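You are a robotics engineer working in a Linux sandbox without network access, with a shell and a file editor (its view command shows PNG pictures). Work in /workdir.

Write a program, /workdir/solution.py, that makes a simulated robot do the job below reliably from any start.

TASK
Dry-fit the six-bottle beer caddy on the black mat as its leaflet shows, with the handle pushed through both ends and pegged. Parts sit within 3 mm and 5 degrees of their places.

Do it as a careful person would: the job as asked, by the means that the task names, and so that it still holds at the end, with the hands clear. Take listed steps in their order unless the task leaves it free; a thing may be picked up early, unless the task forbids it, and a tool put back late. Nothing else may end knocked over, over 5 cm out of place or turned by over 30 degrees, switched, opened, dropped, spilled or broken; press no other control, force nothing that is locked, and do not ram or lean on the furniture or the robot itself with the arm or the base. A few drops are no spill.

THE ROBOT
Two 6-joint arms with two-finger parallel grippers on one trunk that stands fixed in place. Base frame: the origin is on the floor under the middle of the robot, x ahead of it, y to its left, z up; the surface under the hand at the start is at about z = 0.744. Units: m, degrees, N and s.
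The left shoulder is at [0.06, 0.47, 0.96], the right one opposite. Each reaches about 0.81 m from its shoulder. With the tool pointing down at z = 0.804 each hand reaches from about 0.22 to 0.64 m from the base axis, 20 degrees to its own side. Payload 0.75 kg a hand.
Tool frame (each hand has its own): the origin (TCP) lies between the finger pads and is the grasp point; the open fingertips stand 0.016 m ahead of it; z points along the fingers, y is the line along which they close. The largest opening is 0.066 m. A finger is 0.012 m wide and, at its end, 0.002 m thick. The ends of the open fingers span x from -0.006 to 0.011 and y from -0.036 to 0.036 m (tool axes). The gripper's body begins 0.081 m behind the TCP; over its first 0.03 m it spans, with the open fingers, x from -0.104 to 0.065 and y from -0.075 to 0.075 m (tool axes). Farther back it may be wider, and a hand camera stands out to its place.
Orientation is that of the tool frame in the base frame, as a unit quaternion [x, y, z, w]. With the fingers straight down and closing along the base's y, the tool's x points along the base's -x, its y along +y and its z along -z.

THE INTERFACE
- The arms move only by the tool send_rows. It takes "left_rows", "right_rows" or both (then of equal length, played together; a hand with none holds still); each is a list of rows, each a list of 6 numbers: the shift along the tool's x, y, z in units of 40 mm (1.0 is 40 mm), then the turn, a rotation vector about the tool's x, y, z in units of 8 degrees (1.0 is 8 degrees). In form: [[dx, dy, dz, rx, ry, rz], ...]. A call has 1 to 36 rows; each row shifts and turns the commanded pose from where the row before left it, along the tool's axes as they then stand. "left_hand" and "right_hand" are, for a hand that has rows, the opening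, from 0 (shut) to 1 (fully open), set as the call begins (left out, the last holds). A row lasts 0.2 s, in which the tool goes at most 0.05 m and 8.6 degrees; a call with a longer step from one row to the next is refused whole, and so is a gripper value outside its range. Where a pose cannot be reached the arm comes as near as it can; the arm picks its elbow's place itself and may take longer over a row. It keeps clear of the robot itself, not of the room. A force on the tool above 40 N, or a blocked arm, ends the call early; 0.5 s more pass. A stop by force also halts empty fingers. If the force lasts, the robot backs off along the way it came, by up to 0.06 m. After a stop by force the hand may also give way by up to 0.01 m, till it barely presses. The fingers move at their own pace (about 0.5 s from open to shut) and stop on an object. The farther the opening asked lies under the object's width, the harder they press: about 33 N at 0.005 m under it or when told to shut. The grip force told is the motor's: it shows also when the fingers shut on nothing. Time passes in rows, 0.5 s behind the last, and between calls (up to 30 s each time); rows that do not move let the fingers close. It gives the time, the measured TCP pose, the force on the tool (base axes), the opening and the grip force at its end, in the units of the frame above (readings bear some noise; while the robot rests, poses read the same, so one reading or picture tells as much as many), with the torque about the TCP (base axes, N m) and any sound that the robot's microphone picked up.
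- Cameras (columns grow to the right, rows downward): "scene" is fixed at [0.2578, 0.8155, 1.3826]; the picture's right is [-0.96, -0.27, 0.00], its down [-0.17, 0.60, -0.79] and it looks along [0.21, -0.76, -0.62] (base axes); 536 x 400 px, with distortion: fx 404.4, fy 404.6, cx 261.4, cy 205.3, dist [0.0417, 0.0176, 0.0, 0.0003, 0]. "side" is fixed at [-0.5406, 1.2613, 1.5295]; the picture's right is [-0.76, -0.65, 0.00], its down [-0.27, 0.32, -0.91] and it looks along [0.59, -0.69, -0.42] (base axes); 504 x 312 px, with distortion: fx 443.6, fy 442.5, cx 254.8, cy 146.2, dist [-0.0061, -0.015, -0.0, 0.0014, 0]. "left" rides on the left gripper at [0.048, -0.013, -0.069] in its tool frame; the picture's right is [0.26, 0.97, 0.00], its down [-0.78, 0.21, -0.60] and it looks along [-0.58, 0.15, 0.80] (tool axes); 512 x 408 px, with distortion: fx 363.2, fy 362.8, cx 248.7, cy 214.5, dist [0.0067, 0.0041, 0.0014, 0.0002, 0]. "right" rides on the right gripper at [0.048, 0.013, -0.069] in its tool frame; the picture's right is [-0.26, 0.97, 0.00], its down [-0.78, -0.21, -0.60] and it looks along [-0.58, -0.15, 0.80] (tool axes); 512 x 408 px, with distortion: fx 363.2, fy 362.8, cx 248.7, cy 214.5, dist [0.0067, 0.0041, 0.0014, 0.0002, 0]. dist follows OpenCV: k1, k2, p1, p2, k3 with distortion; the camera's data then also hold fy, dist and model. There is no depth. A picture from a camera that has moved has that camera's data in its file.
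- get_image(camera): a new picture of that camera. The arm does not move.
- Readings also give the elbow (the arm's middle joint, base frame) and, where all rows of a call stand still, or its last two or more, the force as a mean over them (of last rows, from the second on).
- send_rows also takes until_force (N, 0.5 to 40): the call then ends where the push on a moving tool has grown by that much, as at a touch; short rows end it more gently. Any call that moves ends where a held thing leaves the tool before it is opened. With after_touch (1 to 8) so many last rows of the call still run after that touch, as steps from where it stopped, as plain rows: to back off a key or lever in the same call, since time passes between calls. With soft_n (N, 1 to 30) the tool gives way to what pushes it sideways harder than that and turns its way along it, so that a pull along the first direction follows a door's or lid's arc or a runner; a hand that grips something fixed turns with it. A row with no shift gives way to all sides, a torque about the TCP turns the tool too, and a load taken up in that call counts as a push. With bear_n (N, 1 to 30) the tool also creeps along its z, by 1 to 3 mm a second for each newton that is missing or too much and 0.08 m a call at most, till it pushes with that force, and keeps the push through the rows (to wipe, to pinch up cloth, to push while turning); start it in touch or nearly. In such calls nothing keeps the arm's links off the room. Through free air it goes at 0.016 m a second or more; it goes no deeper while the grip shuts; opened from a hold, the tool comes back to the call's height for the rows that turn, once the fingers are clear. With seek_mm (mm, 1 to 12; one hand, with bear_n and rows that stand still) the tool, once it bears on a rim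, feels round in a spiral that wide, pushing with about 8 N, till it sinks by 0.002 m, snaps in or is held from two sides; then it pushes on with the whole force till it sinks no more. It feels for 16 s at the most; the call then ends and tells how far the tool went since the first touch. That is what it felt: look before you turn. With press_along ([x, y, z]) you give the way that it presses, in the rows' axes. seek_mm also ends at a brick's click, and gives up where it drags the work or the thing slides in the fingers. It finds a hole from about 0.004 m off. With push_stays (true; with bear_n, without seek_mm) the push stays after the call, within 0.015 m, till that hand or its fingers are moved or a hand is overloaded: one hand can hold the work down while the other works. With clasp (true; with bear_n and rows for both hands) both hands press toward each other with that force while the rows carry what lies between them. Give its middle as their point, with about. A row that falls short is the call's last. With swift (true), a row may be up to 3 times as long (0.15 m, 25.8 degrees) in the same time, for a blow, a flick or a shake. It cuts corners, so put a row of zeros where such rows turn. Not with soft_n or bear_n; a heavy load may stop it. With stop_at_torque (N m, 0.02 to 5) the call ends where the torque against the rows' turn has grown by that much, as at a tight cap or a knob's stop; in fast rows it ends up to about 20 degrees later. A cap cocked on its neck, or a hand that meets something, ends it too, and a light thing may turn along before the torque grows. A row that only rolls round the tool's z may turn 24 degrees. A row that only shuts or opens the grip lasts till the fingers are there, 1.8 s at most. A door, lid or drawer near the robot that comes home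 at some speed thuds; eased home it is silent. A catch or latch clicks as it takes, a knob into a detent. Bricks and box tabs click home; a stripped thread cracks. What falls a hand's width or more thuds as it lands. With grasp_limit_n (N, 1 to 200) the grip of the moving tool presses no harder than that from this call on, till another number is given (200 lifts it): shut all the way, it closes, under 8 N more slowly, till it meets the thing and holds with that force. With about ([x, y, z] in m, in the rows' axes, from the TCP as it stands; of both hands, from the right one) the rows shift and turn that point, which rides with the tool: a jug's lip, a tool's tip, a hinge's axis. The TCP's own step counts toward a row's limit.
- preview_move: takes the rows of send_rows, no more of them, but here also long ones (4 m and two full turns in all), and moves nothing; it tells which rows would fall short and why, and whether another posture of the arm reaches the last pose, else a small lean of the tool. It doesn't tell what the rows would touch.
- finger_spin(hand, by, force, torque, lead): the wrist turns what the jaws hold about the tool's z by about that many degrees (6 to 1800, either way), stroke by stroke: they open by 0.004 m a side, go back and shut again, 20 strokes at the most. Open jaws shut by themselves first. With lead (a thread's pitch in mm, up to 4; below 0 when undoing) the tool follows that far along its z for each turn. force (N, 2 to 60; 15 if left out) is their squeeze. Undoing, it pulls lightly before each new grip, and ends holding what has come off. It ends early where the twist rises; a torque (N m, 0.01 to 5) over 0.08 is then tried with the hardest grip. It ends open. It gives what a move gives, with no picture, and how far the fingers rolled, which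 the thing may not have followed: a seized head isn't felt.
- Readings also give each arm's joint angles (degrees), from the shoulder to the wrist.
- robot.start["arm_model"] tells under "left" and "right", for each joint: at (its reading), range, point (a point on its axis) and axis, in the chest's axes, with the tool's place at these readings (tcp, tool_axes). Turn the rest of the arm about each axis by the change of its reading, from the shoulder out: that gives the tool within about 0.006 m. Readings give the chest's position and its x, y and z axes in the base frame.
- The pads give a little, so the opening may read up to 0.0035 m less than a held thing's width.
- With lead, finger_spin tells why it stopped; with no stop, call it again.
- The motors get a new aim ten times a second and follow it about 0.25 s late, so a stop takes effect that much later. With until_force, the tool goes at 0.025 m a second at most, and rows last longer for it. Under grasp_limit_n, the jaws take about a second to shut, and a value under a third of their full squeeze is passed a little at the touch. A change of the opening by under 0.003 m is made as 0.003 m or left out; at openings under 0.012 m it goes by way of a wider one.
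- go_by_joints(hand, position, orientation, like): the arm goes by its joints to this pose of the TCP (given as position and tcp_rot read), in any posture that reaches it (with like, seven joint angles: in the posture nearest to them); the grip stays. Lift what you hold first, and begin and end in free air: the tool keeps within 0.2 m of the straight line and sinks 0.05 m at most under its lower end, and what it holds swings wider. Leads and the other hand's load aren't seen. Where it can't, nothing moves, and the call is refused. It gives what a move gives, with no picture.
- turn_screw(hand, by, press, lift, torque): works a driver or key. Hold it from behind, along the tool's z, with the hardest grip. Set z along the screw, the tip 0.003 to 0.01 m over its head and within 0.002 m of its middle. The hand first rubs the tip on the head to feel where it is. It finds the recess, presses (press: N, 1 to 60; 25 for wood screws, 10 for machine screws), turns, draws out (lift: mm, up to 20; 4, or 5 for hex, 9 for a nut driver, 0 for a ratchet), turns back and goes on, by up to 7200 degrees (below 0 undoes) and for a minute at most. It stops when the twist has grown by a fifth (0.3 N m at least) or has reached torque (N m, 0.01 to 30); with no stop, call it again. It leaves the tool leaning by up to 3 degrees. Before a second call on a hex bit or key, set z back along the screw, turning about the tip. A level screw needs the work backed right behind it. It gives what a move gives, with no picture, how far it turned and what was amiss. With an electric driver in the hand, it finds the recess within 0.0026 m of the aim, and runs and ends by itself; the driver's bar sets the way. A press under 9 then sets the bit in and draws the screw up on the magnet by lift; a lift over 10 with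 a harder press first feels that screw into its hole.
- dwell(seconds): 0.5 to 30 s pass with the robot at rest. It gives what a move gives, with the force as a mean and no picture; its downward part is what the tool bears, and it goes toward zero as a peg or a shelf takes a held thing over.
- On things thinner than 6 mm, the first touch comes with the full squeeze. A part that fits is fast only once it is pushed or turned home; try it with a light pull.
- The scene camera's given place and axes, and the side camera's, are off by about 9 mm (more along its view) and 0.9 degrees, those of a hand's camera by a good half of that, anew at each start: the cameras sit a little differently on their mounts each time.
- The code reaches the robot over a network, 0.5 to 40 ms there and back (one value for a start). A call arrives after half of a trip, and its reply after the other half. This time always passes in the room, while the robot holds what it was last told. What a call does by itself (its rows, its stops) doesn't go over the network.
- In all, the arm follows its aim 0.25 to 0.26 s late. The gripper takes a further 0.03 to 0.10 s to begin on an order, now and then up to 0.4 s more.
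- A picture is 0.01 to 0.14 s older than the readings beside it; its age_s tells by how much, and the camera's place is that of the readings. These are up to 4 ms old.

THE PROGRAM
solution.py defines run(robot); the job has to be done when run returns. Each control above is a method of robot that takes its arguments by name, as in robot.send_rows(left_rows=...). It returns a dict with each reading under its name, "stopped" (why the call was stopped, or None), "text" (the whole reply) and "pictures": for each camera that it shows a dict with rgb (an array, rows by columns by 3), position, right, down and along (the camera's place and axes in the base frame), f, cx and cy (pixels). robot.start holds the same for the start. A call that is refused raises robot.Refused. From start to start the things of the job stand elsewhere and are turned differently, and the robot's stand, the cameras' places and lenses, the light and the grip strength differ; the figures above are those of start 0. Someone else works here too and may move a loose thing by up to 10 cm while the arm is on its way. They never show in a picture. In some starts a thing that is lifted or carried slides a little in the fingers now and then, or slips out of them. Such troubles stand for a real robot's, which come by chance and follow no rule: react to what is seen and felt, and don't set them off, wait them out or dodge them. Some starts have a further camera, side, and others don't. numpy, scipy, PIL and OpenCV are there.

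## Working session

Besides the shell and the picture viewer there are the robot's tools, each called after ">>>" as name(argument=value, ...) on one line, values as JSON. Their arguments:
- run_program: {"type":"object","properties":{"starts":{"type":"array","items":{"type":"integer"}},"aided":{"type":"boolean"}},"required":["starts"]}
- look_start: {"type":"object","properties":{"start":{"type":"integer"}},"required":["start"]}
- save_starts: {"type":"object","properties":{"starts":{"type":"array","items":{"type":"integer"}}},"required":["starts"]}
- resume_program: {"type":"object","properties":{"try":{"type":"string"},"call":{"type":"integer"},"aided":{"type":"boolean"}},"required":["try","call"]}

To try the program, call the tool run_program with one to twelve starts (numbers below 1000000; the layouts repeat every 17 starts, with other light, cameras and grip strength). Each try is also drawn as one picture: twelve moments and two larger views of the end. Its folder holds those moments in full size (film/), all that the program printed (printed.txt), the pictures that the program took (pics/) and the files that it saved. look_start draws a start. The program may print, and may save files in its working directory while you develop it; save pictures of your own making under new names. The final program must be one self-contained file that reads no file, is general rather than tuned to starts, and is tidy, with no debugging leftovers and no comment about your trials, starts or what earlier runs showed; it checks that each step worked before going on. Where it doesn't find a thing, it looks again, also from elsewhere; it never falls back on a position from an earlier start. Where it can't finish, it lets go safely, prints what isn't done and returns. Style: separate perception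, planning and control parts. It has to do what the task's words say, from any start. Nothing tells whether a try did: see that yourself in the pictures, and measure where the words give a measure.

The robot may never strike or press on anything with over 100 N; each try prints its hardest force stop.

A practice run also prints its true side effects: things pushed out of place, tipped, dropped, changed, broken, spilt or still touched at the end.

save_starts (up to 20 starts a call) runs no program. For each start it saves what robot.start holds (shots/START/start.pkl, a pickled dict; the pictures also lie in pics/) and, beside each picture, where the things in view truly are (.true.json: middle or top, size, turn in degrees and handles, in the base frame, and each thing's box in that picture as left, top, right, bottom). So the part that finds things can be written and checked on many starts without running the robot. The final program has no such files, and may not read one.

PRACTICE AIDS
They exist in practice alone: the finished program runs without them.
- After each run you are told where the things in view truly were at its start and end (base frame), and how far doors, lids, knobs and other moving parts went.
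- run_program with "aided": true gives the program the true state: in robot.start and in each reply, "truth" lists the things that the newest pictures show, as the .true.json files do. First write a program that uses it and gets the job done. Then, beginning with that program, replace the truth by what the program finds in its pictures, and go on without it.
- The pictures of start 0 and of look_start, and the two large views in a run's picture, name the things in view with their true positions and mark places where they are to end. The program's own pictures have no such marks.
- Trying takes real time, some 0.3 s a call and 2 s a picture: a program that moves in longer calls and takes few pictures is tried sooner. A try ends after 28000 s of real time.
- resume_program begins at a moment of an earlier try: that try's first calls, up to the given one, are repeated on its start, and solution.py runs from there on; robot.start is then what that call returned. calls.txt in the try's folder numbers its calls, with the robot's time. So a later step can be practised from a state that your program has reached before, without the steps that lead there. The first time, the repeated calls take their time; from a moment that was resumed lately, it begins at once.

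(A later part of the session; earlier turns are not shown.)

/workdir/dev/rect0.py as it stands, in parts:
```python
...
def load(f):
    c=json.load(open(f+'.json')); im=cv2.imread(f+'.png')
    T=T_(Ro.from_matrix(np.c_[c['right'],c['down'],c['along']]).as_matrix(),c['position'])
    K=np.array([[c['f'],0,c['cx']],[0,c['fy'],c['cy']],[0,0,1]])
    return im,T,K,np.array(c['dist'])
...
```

```bash
cd /workdir && cat src/a_math.py src/b_shape.py src/c_view.py
```

```text
import time

import cv2
import numpy as np
from scipy.spatial import cKDTree
from scipy.spatial.transform import Rotation

MM = 0.001
DEG = np.pi / 180
HANDS = ("left", "right")
EX, EY, EZ = np.eye(3)


# ---------------------------------------------------------------- rigid motions

def rot(vector):
    return cv2.Rodrigues(np.asarray(vector, float))[0]


def rotvec(matrix):
    return Rotation.from_matrix(matrix[:3, :3]).as_rotvec()


def rx(a):
    c, s = np.cos(a), np.sin(a)
    return np.array([[1, 0, 0], [0, c, -s], [0, s, c]])


def ry(a):
    c, s = np.cos(a), np.sin(a)
    return np.array([[c, 0, s], [0, 1, 0], [-s, 0, c]])


def rz(a):
    c, s = np.cos(a), np.sin(a)
    return np.array([[c, -s, 0], [s, c, 0], [0, 0, 1]])


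def frame(turn=None, place=(0, 0, 0)):
    pose = np.eye(4)
    if turn is not None:
        pose[:3, :3] = turn
    pose[:3, 3] = place
    return pose


def shift(x=0.0, y=0.0, z=0.0):
    return frame(None, (x, y, z))


def inv(pose):
    return frame(pose[:3, :3].T, -pose[:3, :3].T @ pose[:3, 3])


def apply(pose, points):
    return np.asarray(points) @ pose[:3, :3].T + pose[:3, 3]


def local(pose, points):
    return (np.asarray(points) - pose[:3, 3]) @ pose[:3, :3]


def unit(v):
    v = np.asarray(v, float)
    return v / np.maximum(np.linalg.norm(v, axis=-1, keepdims=True), 1e-12)


def norm(v):
    return np.linalg.norm(v, axis=-1)


def skew(v):
    return np.array([[0, -v[2], v[1]], [v[2], 0, -v[0]], [-v[1], v[0], 0]])


def twist(step):
    """The pose of a small step (shift, rotation vector)."""
    return frame(rot(step[3:]), step[:3])


def gap(a, b):
    """The step (shift, rotation vector), in a's axes, that leads from pose a to pose b."""
    d = inv(a) @ b
    return np.r_[d[:3, 3], rotvec(d)]


def blend(a, b, share):
    return a @ twist(gap(a, b) * share)


def about(point, turn):
    """The motion that turns space about a point."""
    return frame(turn, point - turn @ point)


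def adjoint(pose):
    """Carries a small step from the axes of a pose into those of its parent."""
    out = np.zeros((6, 6))
    out[:3, :3] = out[3:, 3:] = pose[:3, :3]
    out[:3, 3:] = skew(pose[:3, 3]) @ pose[:3, :3]
    return out


def heading(pose):
    return np.arctan2(pose[1, 0], pose[0, 0])


# ---------------------------------------------------------------- solids

class Prism:
    """A flat outline with holes (mm), drawn out along the third of the named axes."""

    def __init__(self, axes, outline, low, high, holes=()):
        self.axes = np.eye(3)[["xyz".index(a) for a in axes]]
        self.low, self.high = low * MM, high * MM
        self.loops = []
        for k, loop in enumerate([outline, *holes]):
            loop = np.array(loop, float) * MM
            ahead = np.roll(loop, -1, 0)
            area = np.sum(loop[:, 0] * ahead[:, 1] - loop[:, 1] * ahead[:, 0])
            self.loops.append(loop if (area > 0) == (k == 0) else loop[::-1])
        self.a = np.vstack(self.loops)
        self.d = np.vstack([np.roll(loop, -1, 0) - loop for loop in self.loops])

    def covers(self, uv):
        rel = uv[:, None] - self.a
        spans = (rel[..., 1] >= 0) != (rel[..., 1] >= self.d[:, 1])
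        side = self.d[:, 0] * rel[..., 1] - self.d[:, 1] * rel[..., 0]
        return np.sum(spans & ((side > 0) == (self.d[:, 1] > 0)), 1) % 2 == 1

    def distance(self, points):
        p = points @ self.axes.T
        rel = p[:, None, :2] - self.a
        along = np.clip(np.sum(rel * self.d, 2) / np.sum(self.d ** 2, 1), 0, 1)
        flat = np.sqrt(np.sum((rel - along[..., None] * self.d) ** 2, 2).min(1))
        flat[self.covers(p[:, :2])] *= -1
        high = np.maximum(self.low - p[:, 2], p[:, 2] - self.high)
        outside = np.hypot(np.maximum(flat, 0), np.maximum(high, 0))
        return outside + np.minimum(np.maximum(flat, high), 0)

    def entry(self, eye, points):
        """How far (0 to 1) each ray from the eye to a point gets before it enters; inf if never."""
        o, ray = self.axes @ eye, (points - eye) @ self.axes.T
        rise = np.where(np.abs(ray[:, 2]) < 1e-12, 1e-12, ray[:, 2])
        t0, t1 = (self.low - o[2]) / rise, (self.high - o[2]) / rise
        t0, t1 = np.maximum(np.minimum(t0, t1), 0), np.minimum(np.maximum(t0, t1), 1)
        rel = self.a - o[:2]
        den = ray[:, :1] * self.d[:, 1] - ray[:, 1:2] * self.d[:, 0]
        den = np.where(np.abs(den) < 1e-15, 1e-15, den)
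        t = (rel[:, 0] * self.d[:, 1] - rel[:, 1] * self.d[:, 0]) / den
        s = (rel[:, 0] * ray[:, 1:2] - rel[:, 1] * ray[:, :1]) / den
        wall = np.where((s >= 0) & (s <= 1) & (t >= t0[:, None]) & (t <= t1[:, None]), t, np.inf).min(1)
        lid = (t0 < t1) & self.covers(o[:2] + t0[:, None] * ray[:, :2])
        return np.where(lid, t0, wall)

    def edges(self):
        """Rows of start, end and the two faces' normals."""
        rows = []
        for loop in self.loops:
            step = np.roll(loop, -1, 0) - loop
            out = np.c_[unit(np.c_[step[:, 1], -step[:, 0]]), np.zeros(len(loop))]
            for k, (p, d) in enumerate(zip(loop, step)):
                rows.append([[*p, self.low], [*(p + d), self.low], out[k], -EZ])
                rows.append([[*p, self.high], [*(p + d), self.high], out[k], EZ])
                rows.append([[*p, self.low], [*p, self.high], out[k], out[k - 1]])
        return np.array(rows) @ self.axes


class Taper:
    """The convex solid between two flat outlines (mm) that have equally many corners."""

    def __init__(self, first, second):
        self.corners = np.array([*first, *second], float) * MM
        n = len(first)
        self.faces = [[k, (k + 1) % n, n + (k + 1) % n, n + k] for k in range(n)]
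        self.faces += [list(range(n)), list(range(n, 2 * n))]
        middles = np.array([self.corners[face].mean(0) for face in self.faces])
        normals = np.array([np.linalg.svd(self.corners[face] - middle)[2][2]
                            for face, middle in zip(self.faces, middles)])
        self.normals = normals * np.sign(np.sum(normals * (middles - self.corners.mean(0)), 1))[:, None]
        self.offsets = np.sum(self.normals * middles, 1)

    def distance(self, points):
        return np.max(points @ self.normals.T - self.offsets, 1)

    def entry(self, eye, points):
        rate = (points - eye) @ self.normals.T
        t = (self.offsets - self.normals @ eye) / np.where(np.abs(rate) < 1e-12, 1e-12, rate)
        enters = np.max(np.where(rate < 0, t, 0), 1)
        return np.where(enters < np.min(np.where(rate < 0, 1, t), 1), enters, np.inf)

    def edges(self):
        n, c, out = len(self.corners) // 2, self.corners, self.normals
        return np.array([row for k in range(n) for row in (
            [c[k], c[(k + 1) % n], out[k], out[n]], [c[n + k], c[n + (k + 1) % n], out[k], out[n + 1]],
            [c[k], c[n + k], out[k], out[k - 1]])])


class Shape:
    """A solid made of prisms, with the edges that a camera may see of it."""

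    def __init__(self, prisms, marks=(), rounded=False):
        self.prisms = prisms
        edges = np.vstack([p.edges() for p in prisms])
        self.low, self.high = edges[:, :2].min((0, 1)), edges[:, :2].max((0, 1))
        self.middle, self.radius = (self.low + self.high) / 2, norm(self.high - self.low) / 2
        if len(prisms) > 1:
            edges = edges[self.creased(edges)]
        self.edges = np.vstack([edges, *marks])
        bend = np.sum(self.edges[:, 2] * self.edges[:, 3], 1)
        self.soft = (bend > (0.6 if rounded else 0.85)) & (np.arange(len(bend)) < len(edges))

    def creased(self, edges):
        """Tells true edges from the seams between prisms."""
        across = np.cross(unit(edges[:, 1] - edges[:, 0]), edges[:, 2])
        angle = (np.arange(72) + 0.5)[:, None, None] * 5 * DEG
        ring = edges[:, :2].mean(1) + 2e-5 * (np.cos(angle) * edges[:, 2] + np.sin(angle) * across)
        filled = np.sum(self.distance(ring.reshape(-1, 3)).reshape(72, -1) < 0, 0)
        return (filled != 36) & (filled != 72)

    def distance(self, points):
        return np.min([p.distance(points) for p in self.prisms], 0)

    def box_distance(self, points):
        return norm(np.maximum(np.maximum(self.low - points, points - self.high), 0))

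    def entry(self, eye, points):
        ray = points - eye
        ray = np.where(np.abs(ray) < 1e-12, 1e-12, ray)
        t0, t1 = (self.low - eye) / ray, (self.high - eye) / ray
        near = np.maximum(np.minimum(t0, t1).max(1), 0) <= np.minimum(np.maximum(t0, t1).min(1), 1)
        out = np.full(len(points), np.inf)
        if near.any():
            out[near] = np.min([p.entry(eye, points[near]) for p in self.prisms], 0)
        return out


def mirrored(half):
    """An outline from its right half."""
    return [*half, *[(-u, v) for u, v in half[::-1] if u != 0]]


def oblong(u0, u1, v0, v1):
    return [(u0, v0), (u1, v0), (u1, v1), (u0, v1)]


def block(x0, x1, y0, y1, z0, z1):
    return Prism("xyz", oblong(x0, x1, y0, y1), z0, z1)


def circle(u, v, radius, corners=16):
    angle = np.arange(corners) * 2 * np.pi / corners
    return np.c_[u + radius * np.cos(angle), v + radius * np.sin(angle)]


def ring_mark(x, y, z, radius):
    """The rim of a bore in a level face, as edges."""
    rim = np.c_[circle(x, y, radius / 0.985, 12), np.full(12, z)] * MM
    up = np.tile(EZ * np.sign(z), (12, 1))
    return np.stack([rim, np.roll(rim, -1, 0), up, up], 1)


# ---------------------------------------------------------------- perception: one picture

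class Picture:
    """A camera picture with its lens, and what can be measured in it."""

    TURNS = 8

    def __init__(self, data):
        self.rgb = np.asarray(data["rgb"], np.float32)
        self.size = np.array(self.rgb.shape[1::-1])
        self.focal = np.array([data["f"], data.get("fy", data["f"])], float)
        self.centre = np.array([data["cx"], data["cy"]], float)
        self.dist = np.array(data.get("dist", np.zeros(5)), float)
        axes = np.c_[data["right"], data["down"], data["along"]]
        self.told = frame(Rotation.from_matrix(axes).as_matrix(), data["position"])
        self.smooth = cv2.GaussianBlur(self.rgb, (0, 0), 0.6)
        self.maps = {}

    def project(self, points):
        """Pixels of points given in the camera's axes."""
        xy = np.clip(points[..., :2] / np.maximum(points[..., 2:], 1e-3), -2, 2)
        x, y = xy[..., 0], xy[..., 1]
        k1, k2, p1, p2, k3 = self.dist
        r2 = x * x + y * y
        radial = 1 + np.minimum(r2, 1.2) * (k1 + np.minimum(r2, 1.2) * (k2 + np.minimum(r2, 1.2) * k3))
        u = x * radial + 2 * p1 * x * y + p2 * (r2 + 2 * x * x)
        v = y * radial + p1 * (r2 + 2 * y * y) + 2 * p2 * x * y
        return np.stack([u, v], -1) * self.focal + self.centre

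    def rays(self, pixels):
        """Directions, in the camera's axes, in which pixels look."""
        ray = np.concatenate([(pixels - self.centre) / self.focal, np.ones_like(pixels[..., :1])], -1)
        for _ in range(4):
            ray[..., :2] += (pixels - self.project(ray)) / self.focal
        return ray

    def inside(self, pixels, margin=3):
        return np.all((pixels >= margin) & (pixels <= self.size - 1 - margin), -1)

    def flow(self, points):
        """How pixels move with points (camera's axes): n x 2 x 3."""
        out = np.zeros((len(points), 2, 3))
        out[:, 0, 0] = out[:, 1, 1] = 1
        out[:, :, 2] = -points[:, :2] / points[:, 2:]
        return out * self.focal[:, None] / points[:, 2, None, None]

    def sample(self, pixels, image=None):
        image = self.smooth if image is None else image
        flat = pixels.reshape(-1, 2).astype(np.float32)
        flat = np.vstack([flat, np.zeros((-len(flat) % 256 + 256, 2), np.float32)]).reshape(-1, 256, 2)
        out = cv2.remap(image, flat, None, cv2.INTER_LINEAR, borderMode=cv2.BORDER_REPLICATE)
        return out.reshape(flat.shape[0] * 256, -1)[:pixels.size // 2].reshape(*pixels.shape[:-1], -1)

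    def steps(self, pixels, normals, lengths, reach):
        """Colour steps across short stretches of edge: offsets (n x k) and how telling each is."""
        across = np.arange(-reach - 2, reach + 2.01, 0.5)
        along = np.linspace(-0.4, 0.4, 7)[:, None] * lengths[:, None, None]
        tangents = normals[:, ::-1] * [1, -1]
        grid = (pixels[:, None, None] + along[..., None] * tangents[:, None, None]
                + across[:, None] * normals[:, None, None])
        colour = self.sample(grid).mean(1)
        rise = norm(colour[:, 2:] - colour[:, :-2])
        strength = rise / (12 + 0.25 * norm(colour[:, 1:-1]))
        a, b, c = rise[:, :-2], rise[:, 1:-1], rise[:, 2:]
        peak = np.where((b > a) & (b >= c), strength[:, 1:-1], 0)
        offset = across[2:-2] + 0.25 * (a - c) / np.minimum(a - 2 * b + c, -1e-6)
        best = np.argsort(-peak, 1)[:, :max(3, int(reach * 0.7))]
        peak = np.take_along_axis(peak, best, 1)
        return np.take_along_axis(offset, best, 1), peak ** 2 / (peak ** 2 + 0.1 ** 2)

    def edge_maps(self, blur):
        """For each direction of a normal: how much more edge lies near a pixel than is usual there."""
        if "edges" not in self.maps:
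            image = cv2.GaussianBlur(self.rgb, (0, 0), 0.9)
            gx, gy = (cv2.Sobel(image, -1, *d, scale=0.125) for d in ((1, 0), (0, 1)))
            xx, yy, xy = (cv2.GaussianBlur(np.sum(g, 2), (0, 0), 0.8) for g in (gx * gx, gy * gy, gx * gy))
            angle = 0.5 * np.arctan2(2 * xy, xx - yy)
            rise = np.sqrt(np.hypot(xx - yy, 2 * xy))
            pixels = np.dstack(np.meshgrid(*[np.arange(n, dtype=np.float32) for n in self.size]))
            step = np.dstack([np.cos(angle), np.sin(angle)])
            ridge = np.all([rise >= cv2.remap(rise, pixels + s * step, None, cv2.INTER_LINEAR) for s in (1, -1)], 0)
            strength = rise / (12 + 0.25 * norm(image))
            strength = ridge * strength ** 2 / (strength ** 2 + 0.09 ** 2)
            self.maps["edges"] = [
                (strength * np.exp((np.cos(2 * (angle - k * np.pi / self.TURNS)) - 1) * 7)).astype(np.float32)
                for k in range(self.TURNS)]
        if blur not in self.maps:
            layers = []
            for layer in self.maps["edges"]:
                near = cv2.GaussianBlur(layer, (0, 0), blur) * blur * 2.3
                near = near / (0.7 + 0.3 * near)
                layers.append(np.pad(near - 0.7 * cv2.blur(near, (41, 41)), 1))
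            self.maps[blur] = np.array(layers)
        return self.maps[blur]

    def lookup(self, maps, pixels, layers):
        """Values of the padded maps at pixels; nought outside the picture."""
        u = np.clip(pixels[..., 0] + 1.5, 0, self.size[0] + 1).astype(np.int32)
        v = np.clip(pixels[..., 1] + 1.5, 0, self.size[1] + 1).astype(np.int32)
        return maps.ravel()[(layers * maps.shape[1] + v) * maps.shape[2] + u]

    def layers(self, normals):
        return np.round(np.arctan2(normals[:, 1], normals[:, 0]) * self.TURNS / np.pi).astype(np.int32) % self.TURNS


class Stretches:
    """The short stretches of edge that solids show to a camera."""

    FIELDS = ("owner", "edge", "share", "point", "pixel", "normal", "length", "outline")

    def __init__(self, picture, camera, solids, wanted, spacing=12, margin=3):
        """solids: (shape, pose) pairs, which all hide what lies behind them; wanted: whose edges to take."""
        eye, parts = camera[:3, 3], []
        for index in wanted:
            parts.append(self.cut(picture, camera, index, *solids[index], spacing, margin))
        self.owner, self.edge, self.share, self.point, self.pixel, self.normal, self.length, self.outline, lift = (
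            np.concatenate(column) for column in zip(*parts))
        probe = self.point + lift * 0.15 * MM
        back = unit(eye - probe)
        clear = np.ones(len(probe), bool)
        for index, (shape, pose) in enumerate(solids):
            ends = probe + back * np.where(self.owner == index, 0.4 * MM, 2 * MM)[:, None]
            clear[clear] = np.isinf(shape.entry(local(pose, eye), local(pose, ends[clear])))
        self.keep(clear)

    @staticmethod
    def cut(picture, camera, index, shape, pose, spacing, margin):
        to_camera = inv(camera) @ pose
        sight = unit(local(pose, camera[:3, 3]) - shape.edges[:, :2].mean(1))
        facing = np.einsum("ij,ikj->ik", sight, shape.edges[:, 2:]) > 0
        outline = facing[:, 0] != facing[:, 1]
        edge = np.flatnonzero(np.where(shape.soft, outline, facing.any(1)))
        a, b = (apply(to_camera, shape.edges[edge, k]) for k in (0, 1))
        front = np.maximum(a[:, 2], b[:, 2]) > 0.03
        edge, a, b = edge[front], a[front], b[front]
        cut = np.clip((0.02 - a[:, 2]) / np.where(a[:, 2] == b[:, 2], 1e-9, b[:, 2] - a[:, 2]), 0, 1)
        s0, s1 = np.where(a[:, 2] < 0.02, cut, 0), np.where(b[:, 2] < 0.02, cut, 1)
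        p0, p1 = a + s0[:, None] * (b - a), a + s1[:, None] * (b - a)
        span = norm(p1[:, :2] / p1[:, 2:] - p0[:, :2] / p0[:, 2:]) * picture.focal[0]
        count = np.where(span > 3.5, np.ceil(span / spacing), 0).astype(int)
        row = np.repeat(np.arange(len(edge)), count)
        even = (np.arange(len(row)) - np.repeat(np.cumsum(count) - count, count) + 0.5) / count[row]
        true = even * p0[row, 2] / (even * p0[row, 2] + (1 - even) * p1[row, 2])
        share = s0[row] + true * (s1 - s0)[row]
        point = a[row] + share[:, None] * (b - a)[row]
        pixel = picture.project(point)
        tangent = unit(picture.project(point + 1e-4 * unit(b - a)[row]) - pixel)
        ok = picture.inside(pixel, margin)
        row, edge = row[ok], edge[row[ok]]
        lift = unit(shape.edges[edge, 2] + shape.edges[edge, 3]) @ pose[:3, :3].T
        return (np.full(len(row), index), edge, share[ok], apply(camera, point[ok]), pixel[ok],
                tangent[ok, ::-1] * [1, -1], span[row] / count[row], outline[edge], lift)

    def keep(self, mask):
        for name in self.FIELDS:
            setattr(self, name, getattr(self, name)[mask])

    def crowded(self, within=2.5):
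        """Marks stretches that run so close beside another that the picture merges them."""
        pairs = cKDTree(self.pixel).query_pairs(7, output_type="ndarray")
        i, j = pairs.T
        apart = np.abs(np.sum((self.pixel[j] - self.pixel[i]) * self.normal[i], 1))
        close = ((np.abs(np.sum(self.normal[i] * self.normal[j], 1)) > 0.96) & (apart < within) & (apart > 0.6))
        out = np.zeros(len(self.pixel), bool)
        out[pairs[close].ravel()] = True
        return out
```

```bash
cd /workdir && cat dev/base0.py dev/params.py dev/hand0.py dev/ba.py dev/an3.py
```

```text
import numpy as np, pickle, cv2, time
from scipy.spatial.transform import Rotation as Ro
np.set_printoptions(precision=4,suppress=True,linewidth=160)
def rot(v): return Ro.from_rotvec(v).as_matrix()
def rvec(R): return Ro.from_matrix(R).as_rotvec()
def T_(R,p):
    T=np.eye(4);T[:3,:3]=R;T[:3,3]=p;return T
def inv(T): return T_(T[:3,:3].T,-T[:3,:3].T@T[:3,3])
def Rz(a): return rot([0,0,a])
def Ry(a): return rot([0,a,0])
def Rx(a): return rot([a,0,0])
DOWN=np.diag([-1.,1,-1])
def ori(yaw=0,pitch=0,roll=0):
    return Ro.from_euler('ZYX',[yaw,-pitch,roll],degrees=True).as_matrix()@DOWN
SH={'left':np.array([0.06,0.47,0.96]),'right':np.array([0.06,-0.47,0.96])}
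SG={'left':np.array([-1,1,1,-1,1,-1.]),'right':np.ones(6)}
LU=np.hypot(0.3,0.0595);AU=np.arctan2(0.0595,0.3);LF=0.3;LT=0.1997
LIM=np.radians([[-175,175],[-104,70],[2,178],[-175,175],[-105,126],[-175,175]])
def fk(h,q):
    q=q*SG[h]; R=Rz(q[0])@Ry(q[1]); e=SH[h]+R@[0.0595,0,0.3]; R=R@Ry(q[2]); w=e+R@[0,0,LF]
    R=R@Rz(q[3])@Ry(q[4])@Rz(q[5]); return T_(R,w+R@[0,0,LT])
def ik(h,T,flip=False):
    w=T[:3,3]-T[:3,2]*LT-SH[h]; d=np.linalg.norm(w)
    if d>LU+LF: return None
    q1=np.arctan2(w[1],w[0]); el=np.arccos((d*d-LU*LU-LF*LF)/(2*LU*LF))
    a=np.arctan2(np.hypot(w[0],w[1]),w[2])-np.arctan2(LF*np.sin(el),LU+LF*np.cos(el))
    q2=a-AU;q3=el+AU
    M=(Rz(q1)@Ry(q2+q3)).T@T[:3,:3]
    s=-1 if flip else 1
    q5=s*np.arccos(np.clip(M[2,2],-1,1));q4=np.arctan2(s*M[1,2],s*M[0,2]);q6=np.arctan2(s*M[2,1],-s*M[2,0])
    q=np.array([q1,q2,q3,q4,q5,q6])*SG[h]
    if (q<LIM[:,0]).any() or (q>LIM[:,1]).any(): return None
    return q
CAM={'left':T_(Ro.from_matrix(np.array([[0.2565,0.9665,0],[-0.7757,0.2059,-0.5966],[-0.5766,0.153,0.8026]]).T).as_matrix(),[0.0477,-0.0127,-0.0697]),
     'right':T_(Ro.from_matrix(np.array([[-0.2565,0.9665,0],[-0.7757,-0.2059,-0.5966],[-0.5766,-0.153,0.8026]]).T).as_matrix(),[0.0477,0.0127,-0.0697])}
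def pose(r,h): return T_(Ro.from_quat(r[h+'_tcp_rot']).as_matrix(),r[h+'_position'])
def rows_to(T0,T1,step=0.04,ang=7.5):
    rv=rvec(T0[:3,:3].T@T1[:3,:3]);d=T1[:3,3]-T0[:3,3]
    n=int(max(1,np.ceil(np.linalg.norm(d)/step),np.ceil(np.degrees(np.linalg.norm(rv))/ang)))
    rows=[];R=T0[:3,:3]
    for i in range(n):
        rows.append([float(x) for x in np.r_[R.T@d/n/0.04,np.degrees(rv)/n/8]]); R=R@rot(rv/n)
    return rows
def lookat(h,c,t,pref=0,rolls=range(-180,180,10)):
    c=np.array(c,float);a=np.array(t,float)-c;a/=np.linalg.norm(a);best=None
    x=np.cross(a,[0.3,0.1,1]);x/=np.linalg.norm(x);B=np.c_[x,np.cross(a,x),a]
    for r in rolls:
        T=T_(B@Rz(np.radians(r)),c)@inv(CAM[h]);q=ik(h,T)
        if q is None or np.linalg.norm(T[:3,3]-T[:3,2]*LT-SH[h])>0.595 or abs(q[4])<0.15: continue
        sc=T[2,2]+0.15*abs(q[5])+0.15*abs(q[3])
        if best is None or sc<best[0]: best=(sc,T,q)
    return None if best is None else best[1]
class Bot:
    def __init__(s,robot):
        s.robot=robot;s.r=robot.start;s.cmd={h:pose(s.r,h) for h in SH};s.log=[('start',None,None,robot.start)]
    def send(s,h,rows,hand=None,**k):
        a={h+'_rows':rows}
        if hand is not None: a[h+'_hand']=hand
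        s.r=s.robot.send_rows(**a,**k); s.log.append(('move',h,s.cmd[h].copy(),s.r))
        T=pose(s.r,h)
        0 and print(len(s.log)-1,h,'cmd',s.cmd[h][:3,3],'err mm',(1000*(T[:3,3]-s.cmd[h][:3,3])).round(1),'deg',np.degrees(rvec(T[:3,:3]@s.cmd[h][:3,:3].T)).round(2),'F',s.r[h+'_contact_force'],'w',s.r[h+'_gripper_width'],s.r['stopped'])
    def go(s,h,T,hand=None,step=0.04,wait=2,**k):
        rows=rows_to(s.cmd[h],T,step)+[[0.]*6]*wait
        s.cmd[h]=T.copy()
        while rows:
            s.send(h,rows[:36],hand,**k);rows=rows[36:]
    def goq(s,h,T,hand=None):
        q0=ik(h,s.cmd[h]);q1=ik(h,T);rows=[];Tp=s.cmd[h]
        n=int(np.ceil(np.abs(q1-q0).max()/0.07))+1
        for i in range(1,n+1):
            Ti=fk(h,q0+(q1-q0)*i/n);rows+=rows_to(Tp,Ti);Tp=Ti
        rows+=[[0.]*6]*2;s.cmd[h]=T.copy()
        while rows:
            s.send(h,rows[:36],hand);rows=rows[36:]
    def pic(s,c):
        r=s.robot.get_image(camera=c);s.log.append(('pic',c,s.r,r));print(len(s.log)-1,'pic',c);return r
    def save(s): pickle.dump(s.log,open('log.pkl','wb'))
# parametrised part geometry (mm) for bundle adjustment
P0=dict(fl=132,fw=95,fh=18,mx=112,mw=6.5,ml=40.5,gw=3.5,gd=6,
 pw=95,pt=6,tw=40,tl=16,tc=2,so=79.6,si=72.8,sb=12,le=90,po=88.7,ptop=106,pc=2,pci=2,sc=1.5,bi=64,bz=106,nx=27,nz=206,ax=26.5,az=218,bx=20,bz2=233,top=240,hw=9.6,h0=205,h1=224,
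 ll=105,lt=3,lh=76,lx=35,lsw=3.4,lsb=41,lc=2,lbc=3,
 sl=67.5,st=3,sh=70,ssw=3.4,sst=35,ssc=2,sbc=0.3,
 al=124,ab=105,at=6,att=3,ah=13,
 rl=130,rw=16,rt=5.5,rx=112,rhx=6.5,ry0=-5.2,ry1=5.2,
 hl=150,hs=9,hc=1,hx=128,hr=4.5,
 gr=7.5,gs=4,gl=26,gt=26,gc=2,
 mat_x=142,mat_y=105)
def shapes(p):
    class O: pass
    o=O();o.__dict__.update(p)
    S={}
    mort=[oblong(s*o.mx-o.mw,s*o.mx+o.mw,-o.ml,o.ml) for s in(1,-1)]
    a,b=o.mx-o.mw,o.mx+o.mw
    ish=mirrored([(a,-o.gw),(a,-o.ml),(b,-o.ml),(b,o.ml),(a,o.ml),(a,o.gw)])
    out=oblong(-o.fl,o.fl,-o.fw,o.fw)
    S['floor']=Shape([Prism('xyz',out,-o.fh,-o.gd,mort),Prism('xyz',out,-o.gd,0,[ish])])
    half=[(o.tw-o.tc,-o.tl),(o.tw,-o.tl+o.tc),(o.tw,0),(o.pw,0),(o.pw,o.le),(o.po,o.le),(o.po,o.ptop-o.pc),(o.po-o.pc,o.ptop),(o.so+o.pci,o.ptop),(o.so,o.ptop-o.pci),(o.so,o.sb),(o.si,o.sb),(o.si,o.le-o.sc),(o.si-o.sc,o.le),(o.bi,o.le),(o.bi,o.bz),(o.nx,o.nz),(o.ax,o.az),(o.bx,o.bz2),(o.__dict__.get('cx',8),o.top)]
    S['end']=Shape([Prism('xzy',mirrored(half),-o.pt,o.pt,[oblong(-o.hw,o.hw,o.h0,o.h1)])])
    half=[(o.ll-o.lbc,0),(o.ll,o.lbc),(o.ll,o.lh),(o.lx+o.lsw+o.lc,o.lh),(o.lx+o.lsw,o.lh-o.lc),(o.lx+o.lsw,o.lsb),(o.lx-o.lsw,o.lsb),(o.lx-o.lsw,o.lh-o.lc),(o.lx-o.lsw-o.lc,o.lh)]
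    S['long']=Shape([Prism('xzy',mirrored(half),-o.lt,o.lt)])
    half=[(o.ssw,o.sst),(o.ssw,o.ssc),(o.ssw+o.ssc,0),(o.sl-o.sbc,0),(o.sl,o.sbc),(o.sl,o.sh)]
    S['short']=Shape([Prism('xzy',mirrored(half),-o.st,o.st)])
    half=[(o.ab,-o.at),(o.ab,-o.att),(o.al,-o.att),(o.al,o.att),(o.ab,o.att),(o.ab,o.at)]
    S['slat']=Shape([Prism('xyz',mirrored(half),-o.ah,o.ah)])
    S['rail']=Shape([Prism('xyz',oblong(-o.rl,o.rl,-o.rw,o.rw),-o.rt,o.rt,[oblong(s*o.rx-o.rhx,s*o.rx+o.rhx,o.ry0,o.ry1) for s in(1,-1)])])
    S['handle']=Shape([Prism('yzx',mirrored([(o.hs-o.hc,-o.hs),(o.hs,-o.hs+o.hc),(o.hs,o.hs-o.hc),(o.hs-o.hc,o.hs)]),-o.hl,o.hl)],[ring_mark(s*o.hx,0,t*o.hs,o.hr) for s in(1,-1) for t in (1,-1)],rounded=True)
    S['peg']=Shape([Prism('xyz',circle(0,0,o.gr),0,o.gt-o.gc),Prism('xyz',circle(0,0,o.gs),-o.gl,0)])
    S['mat']=Shape([block(-o.mat_x,o.mat_x,-o.mat_y,o.mat_y,-2,0)])
    return S
def finger_shape(side):
    def section(x0, x1, z):
        back = 16 - z
        inner = side * 0.1085 * back
        outer = [side * (1.15 + 0.438 * back + 0.18 * (x - 3.2)) for x in (x0, x1)]
        return [(x0, inner, z), (x1, inner, z), (x1, outer[1], z), (x0, outer[0], z)]
    def flanks(z):
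        return -1.3 - 0.38 * (16 - z), 8.55 + 0.185 * (16 - z)
    apex, root = -1.6, -36
    (a0, b0), (a1, b1), (a2, b2) = flanks(16), flanks(apex), flanks(root)
    shape = Shape([Taper(section(a0, b0, 16), section(a1, b1, apex)),
                   Taper(section(a1, 2, apex), section(a2, a2 + 2 - a1, root)),
                   Taper(section(2, b1, apex), section(b2 + 2 - b1, b2, root))])
    z = shape.edges[:, :2, 2]
    keep = (np.ptp(z, axis=1) > MM) | (z[:, 0] > 0.01)
    shape.edges, shape.soft = shape.edges[keep], shape.soft[keep]
    return shape
import sys,json,glob,pickle,os
for f in ('src/a_math.py','src/b_shape.py','src/c_view.py','dev/params.py'): exec(open(f).read())
np.set_printoptions(precision=3,suppress=True,linewidth=170)
def loadpic(f):
    d=json.load(open(f+'.json'));d['rgb']=cv2.imread(f+'.png')[...,::-1].copy();return Picture(d)
def jac_cam(pic,cam,st):
    p=local(cam,st.point);F=pic.flow(p)
    return np.concatenate([-F,np.cross(F,p[:,None])],2)
def coarse(pic,cam,solids,wanted,cov,mask=None,rng=np.random.default_rng(0)):
    for blur,n in ((4,20000),(2.5,4000)):
        st=Stretches(pic,cam,solids,wanted,spacing=20,margin=-25 if blur>3 else 0)
        if len(st.pixel)>250: st.keep(rng.permutation(len(st.pixel))[:250])
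        J=jac_cam(pic,cam,st).astype(np.float32);M=pic.edge_maps(blur);L=np.linalg.cholesky(cov);lay=pic.layers(st.normal)
        w=(st.length/20).astype(np.float32)
        def sc(Z):
            px=st.pixel.astype(np.float32)+((Z@L.T).astype(np.float32)@J.reshape(-1,6).T).reshape(len(Z),-1,2)
            return pic.lookup(M,px,lay)@w-0.3*np.sum(Z**2,1)
        Z=rng.normal(size=(n,6));s=sc(Z)
        for k in (0.3,0.2,0.12,0.08,0.05):
            top=np.argsort(-s)[:60];Z=np.vstack([Z[top],np.repeat(Z[top],30,0)+k*rng.normal(size=(1800,6))]);s=sc(Z)
        cam=cam@twist(L@Z[np.argmax(s)]);cov=np.diag([.004]*3+[.015]*3)**2
    return cam
def match(pic,st,reach,sig):
    off,w=pic.steps(st.pixel,st.normal,st.length,reach)
    g=w*np.exp(-0.5*(off/sig)**2);tot=g.sum(1)+0.08
    return (g*off).sum(1)/np.maximum(g.sum(1),1e-9),g.sum(1)/tot*np.minimum(st.length/10,1)*np.where(st.crowded(),0.15,1)
def draw(pic,st,wt=None,s=2):
    im=cv2.resize(pic.rgb[...,::-1].astype(np.uint8),None,fx=s,fy=s,interpolation=cv2.INTER_CUBIC)
    for i in range(len(st.pixel)):
        t=st.normal[i,::-1]*[1,-1]*st.length[i]*0.3;c=(0,255,0) if wt is None or wt[i]>0.3 else (255,0,255)
        a,b=[tuple(np.round((((st.pixel[i]+k*t)+0.5)*s-0.5)*16).astype(int)) for k in(1,-1)]
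        cv2.line(im,a,b,c,1,cv2.LINE_AA,4)
    return im
def sheet(ims,cols,out):
    H=max(i.shape[0] for i in ims);W=max(i.shape[1] for i in ims);c=np.zeros((-(-len(ims)//cols)*H,cols*W,3),np.uint8)
    for k,i in enumerate(ims): c[k//cols*H:k//cols*H+i.shape[0],k%cols*W:k%cols*W+i.shape[1]]=i
    cv2.imwrite(out,c)
def layout4():
    Q=rz(-90*DEG);B=[('floor',frame(Q,(.552,-.002,.76))),('mat',frame(Q,(.552,-.002,.742))),('end',shift(.505,-.3318,.762)),('end',shift(.505,-.3955,.762)),
     ('long',frame(Q,(.335,-.2925,.748))),('short',shift(.505,-.207,.746)),('short',shift(.505,-.267,.746)),
     ('rail',frame(Q,(.35,-.002,.7575))),('rail',frame(Q,(.412,-.002,.7575))),('handle',frame(Q,(.295,-.03,.761)))]
    return B+[('slat',shift(.419,.1847+.042*i,.763)) for i in range(6)]+[('peg',shift(.59,.177,.77))]
if __name__=='__main__':
    S=shapes(P0);B=layout4();solids=[(S[n],T) for n,T in B];cams={};ims=[]
    for f in sorted(glob.glob('runs/004_start4/pics/*.png')):
        k=os.path.basename(f)[:-4]
        if k[:3] in('000','012','015','017','020','022'): continue
        pic=loadpic(f[:-4]);t=time.time();want=[i for i,b in enumerate(B) if b[0] not in('handle',)]
        cam=coarse(pic,pic.told,solids,want,np.diag([.008]*3+[.045]*3)**2)
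        for sig in (3,3,2,2,1.5,1,1):
            st=Stretches(pic,cam,solids,want);r,w=match(pic,st,8,sig);J=np.einsum('ni,nij->nj',st.normal,jac_cam(pic,cam,st))
            cam=cam@twist(np.linalg.solve((J.T*w)@J+np.diag([1e5]*3+[1e3]*3),J.T@(w*r)))
        g=gap(pic.told,cam);print(k,(g[:3]*1000).round(1),(g[3:]/DEG).round(1),len(w),w.mean().round(2),round(time.time()-t,2));cams[k]=cam
        im=draw(pic,Stretches(pic,cam,solids,range(len(B))),s=1);cv2.putText(im,k,(4,16),0,.5,(0,255,255));ims.append(im)
    pickle.dump(cams,open('dev/cams4.pkl','wb'));sheet(ims[:12],4,'v/a.png');sheet(ims[12:],4,'v/b.png')
exec(open('dev/ba.py').read().split("if __name__")[0])
import importlib.util
B0={};exec(open('dev/base0.py').read(),B0)
np.set_printoptions(precision=2,suppress=True,linewidth=170)
P,B,cams=pickle.load(open('dev/ba2_1.0.pkl','rb'));log=pickle.load(open('runs/004_start4/log.pkl','rb'))
files=[os.path.basename(f)[:-4] for f in sorted(glob.glob('runs/004_start4/pics/*.png')) if '000_' not in f]
pics=[e for e in log if e[0]=='pic'];assert len(pics)==len(files)
SH,SG=B0['SH'],B0['SG']
def chain(h,q):
    q=q*SG[h];R1=rz(q[0]);R2=R1@ry(q[1]);e=SH[h]+R2@[.0595,0,.3];R3=R2@ry(q[2]);w=e+R3@[0,0,.3];R4=R3@rz(q[3]);R5=R4@ry(q[4]);R6=R5@rz(q[5])
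    ax=np.array([EZ,R1[:,1],R2[:,1],R3[:,2],R4[:,1],R5[:,2]])*SG[h][:,None];pt=np.array([SH[h],SH[h],e,w,w,w]);T=frame(R6,w+R6[:,2]*.1997)
    ms=[(2,.79,SH[h]+R2@[.02,0,.2]),(3,.32,e+R3@[0,0,.1]),(4,.41,e+R3@[0,0,.25]),(5,.115,w+R5[:,2]*.045),(6,.84,apply(T,[-.012,0,-.105]))]
    tau=np.array([sum(ax[j]@np.cross(p-pt[j],[0,0,-9.81*m]) for k,m,p in ms if k>j) for j in range(6)])
    return T,ax,pt,tau
for h in HANDS:
    rows=[]
    for f,e in zip(files,pics):
        if e[1]!=h or f not in cams: continue
        r=e[2];q=np.radians(np.delete(r[h+'_joint angles'],2));T,ax,pt,tau=chain(h,q);pic=Picture(e[3]['pictures'][h]);Tt=B0['pose'](r,h)
        g=gap(pic.told,cams[f]);Rc=pic.told[:3,:3]
        J=np.vstack([Rc.T@np.cross(ax,pic.told[:3,3]-pt).T,Rc.T@ax.T])
        rows.append((f,q,tau,g,J,gap(T,Tt),pic.told))
    U=np.array([1e-3]*3+[DEG]*3)
    print(h,'fk vs told',np.abs(np.array([r[5] for r in rows])/U).max(0))
    def fit(name,feat,sd):
        A=np.vstack([np.hstack([np.eye(6),feat(r)]) for r in rows]);y=np.concatenate([r[3] for r in rows]);W=np.tile(1/np.array([.0006]*3+[.2*DEG]*3)**2,len(rows))
        x=np.linalg.solve((A.T*W)@A+np.diag(1/np.r_[.004,.004,.008,[.5*DEG]*3,sd]**2),A.T@(W*y));res=(y-A@x).reshape(-1,6)/U
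        print(name,'rms',np.sqrt((res**2).mean(0)),'mount',x[:6]/U,'\n   par',x[6:]/DEG);return x,res
    fit('off',lambda r:r[4],[2*DEG]*6)
    fit('off+comp',lambda r:np.hstack([r[4],r[4]*r[2]]),[2*DEG]*6+[1*DEG]*6)
    x,res=fit('off+sign',lambda r:np.hstack([r[4],r[4]*np.tanh(r[2]/.05)]),[2*DEG]*6+[1*DEG]*6)
    fit('off+gain',lambda r:np.hstack([r[4],r[4]*r[1]]),[2*DEG]*6+[1*DEG]*6)
    x,res=fit('off+comp+sign',lambda r:np.hstack([r[4],r[4]*r[2],r[4]*np.tanh(r[2]/.05)]),[2*DEG]*6+[1*DEG]*12)
    for r in rows: print(r[0],(r[1]/DEG).round(0),r[2],np.linalg.solve(r[4],r[3]-x[:6])/DEG)
```

View /workdir/start0/pics/000_scene.png

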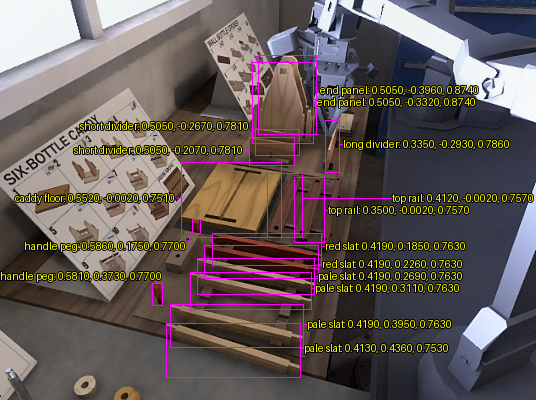

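```bash
cd /workdir && ls runs/004_start4/pics | head -40; ls v | tail -40; cat shots/0/pics/*scene*.true.json 2>/dev/null | head -50; ls shots/0 shots/0/pics
```

```text
000_left.json
000_left.png
000_right.json
000_right.png
000_scene.json
000_scene.png
000_side.json
000_side.png
004_left.json
004_left.png
007_left.json
007_left.png
010_left.json
010_left.png
012_left.json
012_left.png
015_left.json
015_left.png
017_left.json
017_left.png
020_left.json
020_left.png
022_left.json
022_left.png
025_left.json
025_left.png
028_left.json
028_left.png
032_left.json
032_left.png
035_left.json
035_left.png
037_left.json
037_left.png
040_left.json
040_left.png
043_left.json
043_left.png
045_left.json
045_left.png
a.png
b.png
ba_004_left.png
ba_007_left.png
ba_010_left.png
ba_025_left.png
ba_028_left.png
ba_032_left.png
ba_035_left.png
ba_037_left.png
ba_040_left.png
ba_043_left.png
ba_045_left.png
ba_048_left.png
ba_051_right.png
ba_054_right.png
ba_056_right.png
ba_059_right.png
ba_061_right.png
ba_064_right.png
ba_066_right.png
ba_068_right.png
ba_071_right.png
ba_073_right.png
ba_076_right.png
c.png
g1.png
g2.png
g3.png
g4.png
g5.png
g6.png
sc0.png
sc1.png
sc2.png
{"time_s": 0.0, "things": [{"name": "caddy floor", "centre": [0.552, -0.002, 0.751], "size": [0.264, 0.19, 0.018], "yaw": -90.0, "tilt": 0, "foot_top_z": [0.742, 0.76], "box": [181, 162, 281, 237]}, {"name": "end panel", "centre": [0.505, -0.332, 0.874], "size": [0.19, 0.012, 0.256], "yaw": 0.0, "tilt": 0, "foot_top_z": [0.746, 1.002], "box": [252, 62, 313, 143]}, {"name": "pale slat", "centre": [0.419, 0.395, 0.763], "size": [0.248, 0.012, 0.026], "yaw": 0.0, "tilt": 0, "foot_top_z": [0.75, 0.776], "box": [170, 304, 303, 347]}, {"name": "red slat", "centre": [0.419, 0.226, 0.763], "size": [0.248, 0.012, 0.026], "yaw":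 0.0, "tilt": 0, "foot_top_z": [0.75, 0.776], "box": [204, 245, 318, 278]}, {"name": "pale slat", "centre": [0.419, 0.311, 0.763], "size": [0.248, 0.012, 0.026], "yaw": 0.0, "tilt": 0, "foot_top_z": [0.75, 0.776], "box": [190, 272, 311, 309]}, {"name": "top rail", "centre": [0.35, -0.002, 0.757], "size": [0.26, 0.032, 0.011], "yaw": -90.0, "tilt": 0, "foot_top_z": [0.752, 0.763], "box": [294, 177, 324, 242]}, {"name": "short divider", "centre": [0.505, -0.207, 0.781], "size": [0.135, 0.006, 0.07], "yaw": 0.0, "tilt": 0, "foot_top_z": [0.746, 0.816], "box": [249, 137, 294, 165]}, {"name": "handle peg", "centre": [0.581, 0.373, 0.77], "size": [0.015, 0.015, 0.052], "yaw": -92.0, "tilt": 0, "foot_top_z": [0.744, 0.796], "box": [152, 283, 162, 305]}, {"name": "end panel", "centre": [0.505, -0.396, 0.874], "size": [0.19, 0.012, 0.256], "yaw": 0.0, "tilt": 0, "foot_top_z": [0.746, 1.002], "box": [258, 55, 316, 134]}, {"name": "pale slat", "centre": [0.413, 0.436, 0.753], "size": [0.248, 0.012, 0.026], "yaw": -4.0, "tilt": 0, "foot_top_z": [0.74, 0.766], "box": [166, 323, 300, 377]}, {"name": "red slat", "centre": [0.419, 0.185, 0.763], "size": [0.248, 0.012, 0.026], "yaw": 0.0, "tilt": 0, "foot_top_z": [0.75, 0.776], "box": [212, 233, 321, 265]}, {"name": "pale slat", "centre": [0.419, 0.269, 0.763], "size": [0.248, 0.012, 0.026], "yaw": 0.0, "tilt": 0, "foot_top_z": [0.75, 0.776], "box": [197, 258, 314, 294]}, {"name": "top rail", "centre": [0.412, -0.002, 0.757], "size": [0.26, 0.032, 0.011], "yaw": -90.0, "tilt": 0, "foot_top_z": [0.752, 0.763], "box": [267, 173, 302, 237]}, {"name": "short divider", "centre": [0.505, -0.267, 0.781], "size": [0.135, 0.006, 0.07], "yaw": 0.0, "tilt": 0, "foot_top_z": [0.746, 0.816], "box": [255, 129, 299, 155]}, {"name": "handle peg", "centre":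 [0.586, 0.175, 0.77], "size": [0.015, 0.015, 0.052], "yaw": 101.0, "tilt": 0, "foot_top_z": [0.744, 0.796], "box": [192, 219, 200, 233]}, {"name": "long divider", "centre": [0.335, -0.293, 0.786], "size": [0.21, 0.006, 0.076], "yaw": -90.0, "tilt": 0, "foot_top_z": [0.748, 0.824], "box": [325, 120, 339, 172]}]}shots/0:
pics
start.pkl

shots/0/pics:
000_left.json
000_left.png
000_left.true.json
000_right.json
000_right.png
000_right.true.json
000_scene.json
000_scene.png
000_scene.true.json
000_side.json
000_side.png
000_side.true.json
```

```bash
cd /workdir && cat mont.py && ls runs/004_start4/pics/*.png | xargs -n1 basename | tr '\n' ' ' && python3 mont.py v/a.png 3 1 runs/004_start4/pics/{004_left,025_left,032_left,040_left,051_right,056_right,061_right,066_right,073_right}.png && python3 -c "
import pickle;P=pickle.load(open('dev/ba3.pkl','rb'))[0];print({k:round(float(v),2) for k,v in P.items()})"
```

```text
import sys,cv2,numpy as np,os
# mont.py out cols scale files...
out=sys.argv[1];cols=int(sys.argv[2]);s=float(sys.argv[3]);fs=sys.argv[4:]
ims=[]
for f in fs:
    im=cv2.imread(f); im=cv2.resize(im,None,fx=s,fy=s,interpolation=cv2.INTER_CUBIC if s>1 else cv2.INTER_AREA)
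    cv2.putText(im,os.path.basename(f)[:-4],(4,16),0,0.55,(0,255,0),1); ims.append(im)
H=max(i.shape[0] for i in ims);W=max(i.shape[1] for i in ims)
rows=-(-len(ims)//cols); c=np.zeros((rows*H,cols*W,3),np.uint8)
for k,i in enumerate(ims): c[k//cols*H:k//cols*H+i.shape[0],k%cols*W:k%cols*W+i.shape[1]]=i
cv2.imwrite(out,c)
000_left.png 000_right.png 000_scene.png 000_side.png 004_left.png 007_left.png 010_left.png 012_left.png 015_left.png 017_left.png 020_left.png 022_left.png 025_left.png 028_left.png 032_left.png 035_left.png 037_left.png 040_left.png 043_left.png 045_left.png 048_left.png 051_right.png 054_right.png 056_right.png 059_right.png 061_right.png 064_right.png 066_right.png 068_right.png 071_right.png 073_right.png 076_right.png {'fl': 132.0, 'fw': 95.0, 'fh': 18.0, 'mx': 111.82, 'mw': 6.17, 'ml': 40.47, 'gw': 3.28, 'gd': 6.0, 'pw': 95.0, 'pt': 6.0, 'tw': 40.0, 'tl': 16.0, 'tc': 2.0, 'so': 79.57, 'si': 72.55, 'sb': 11.52, 'le': 89.23, 'po': 89.53, 'ptop': 104.3, 'pc': 2.04, 'pci': 1.92, 'sc': 1.63, 'bi': 63.62, 'bz': 105.26, 'nx': 27.8, 'nz': 206.08, 'ax': 27.32, 'az': 221.81, 'bx': 21.21, 'bz2': 234.34, 'top': 240.0, 'hw': 9.67, 'h0': 206.45, 'h1': 225.82, 'll': 105.0, 'lt': 3.0, 'lh': 76.0, 'lx': 35.86, 'lsw': 3.46, 'lsb': 41.05, 'lc': 2.02, 'lbc': 3.08, 'sl': 67.5, 'st': 3.0, 'sh': 70.0, 'ssw': 4.0, 'sst': 35.88, 'ssc': 2.0, 'sbc': 0.3, 'al': 124.0, 'ab': 105.36, 'at': 6.0, 'att': 2.9, 'ah': 13.0, 'rl': 130.0, 'rw': 16.0, 'rt': 5.5, 'rx': 112.14, 'rhx': 6.7, 'ry0': -5.44, 'ry1': 5.6, 'hl': 151.34, 'hs': 9.0, 'hc': 0.7, 'hx': 128.98, 'hr': 4.04, 'gr': 7.5, 'gs': 4.0, 'gl': 26.0, 'gt': 26.0, 'gc': 2.0, 'mat_x': 154.73, 'mat_y': 107.6}
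```

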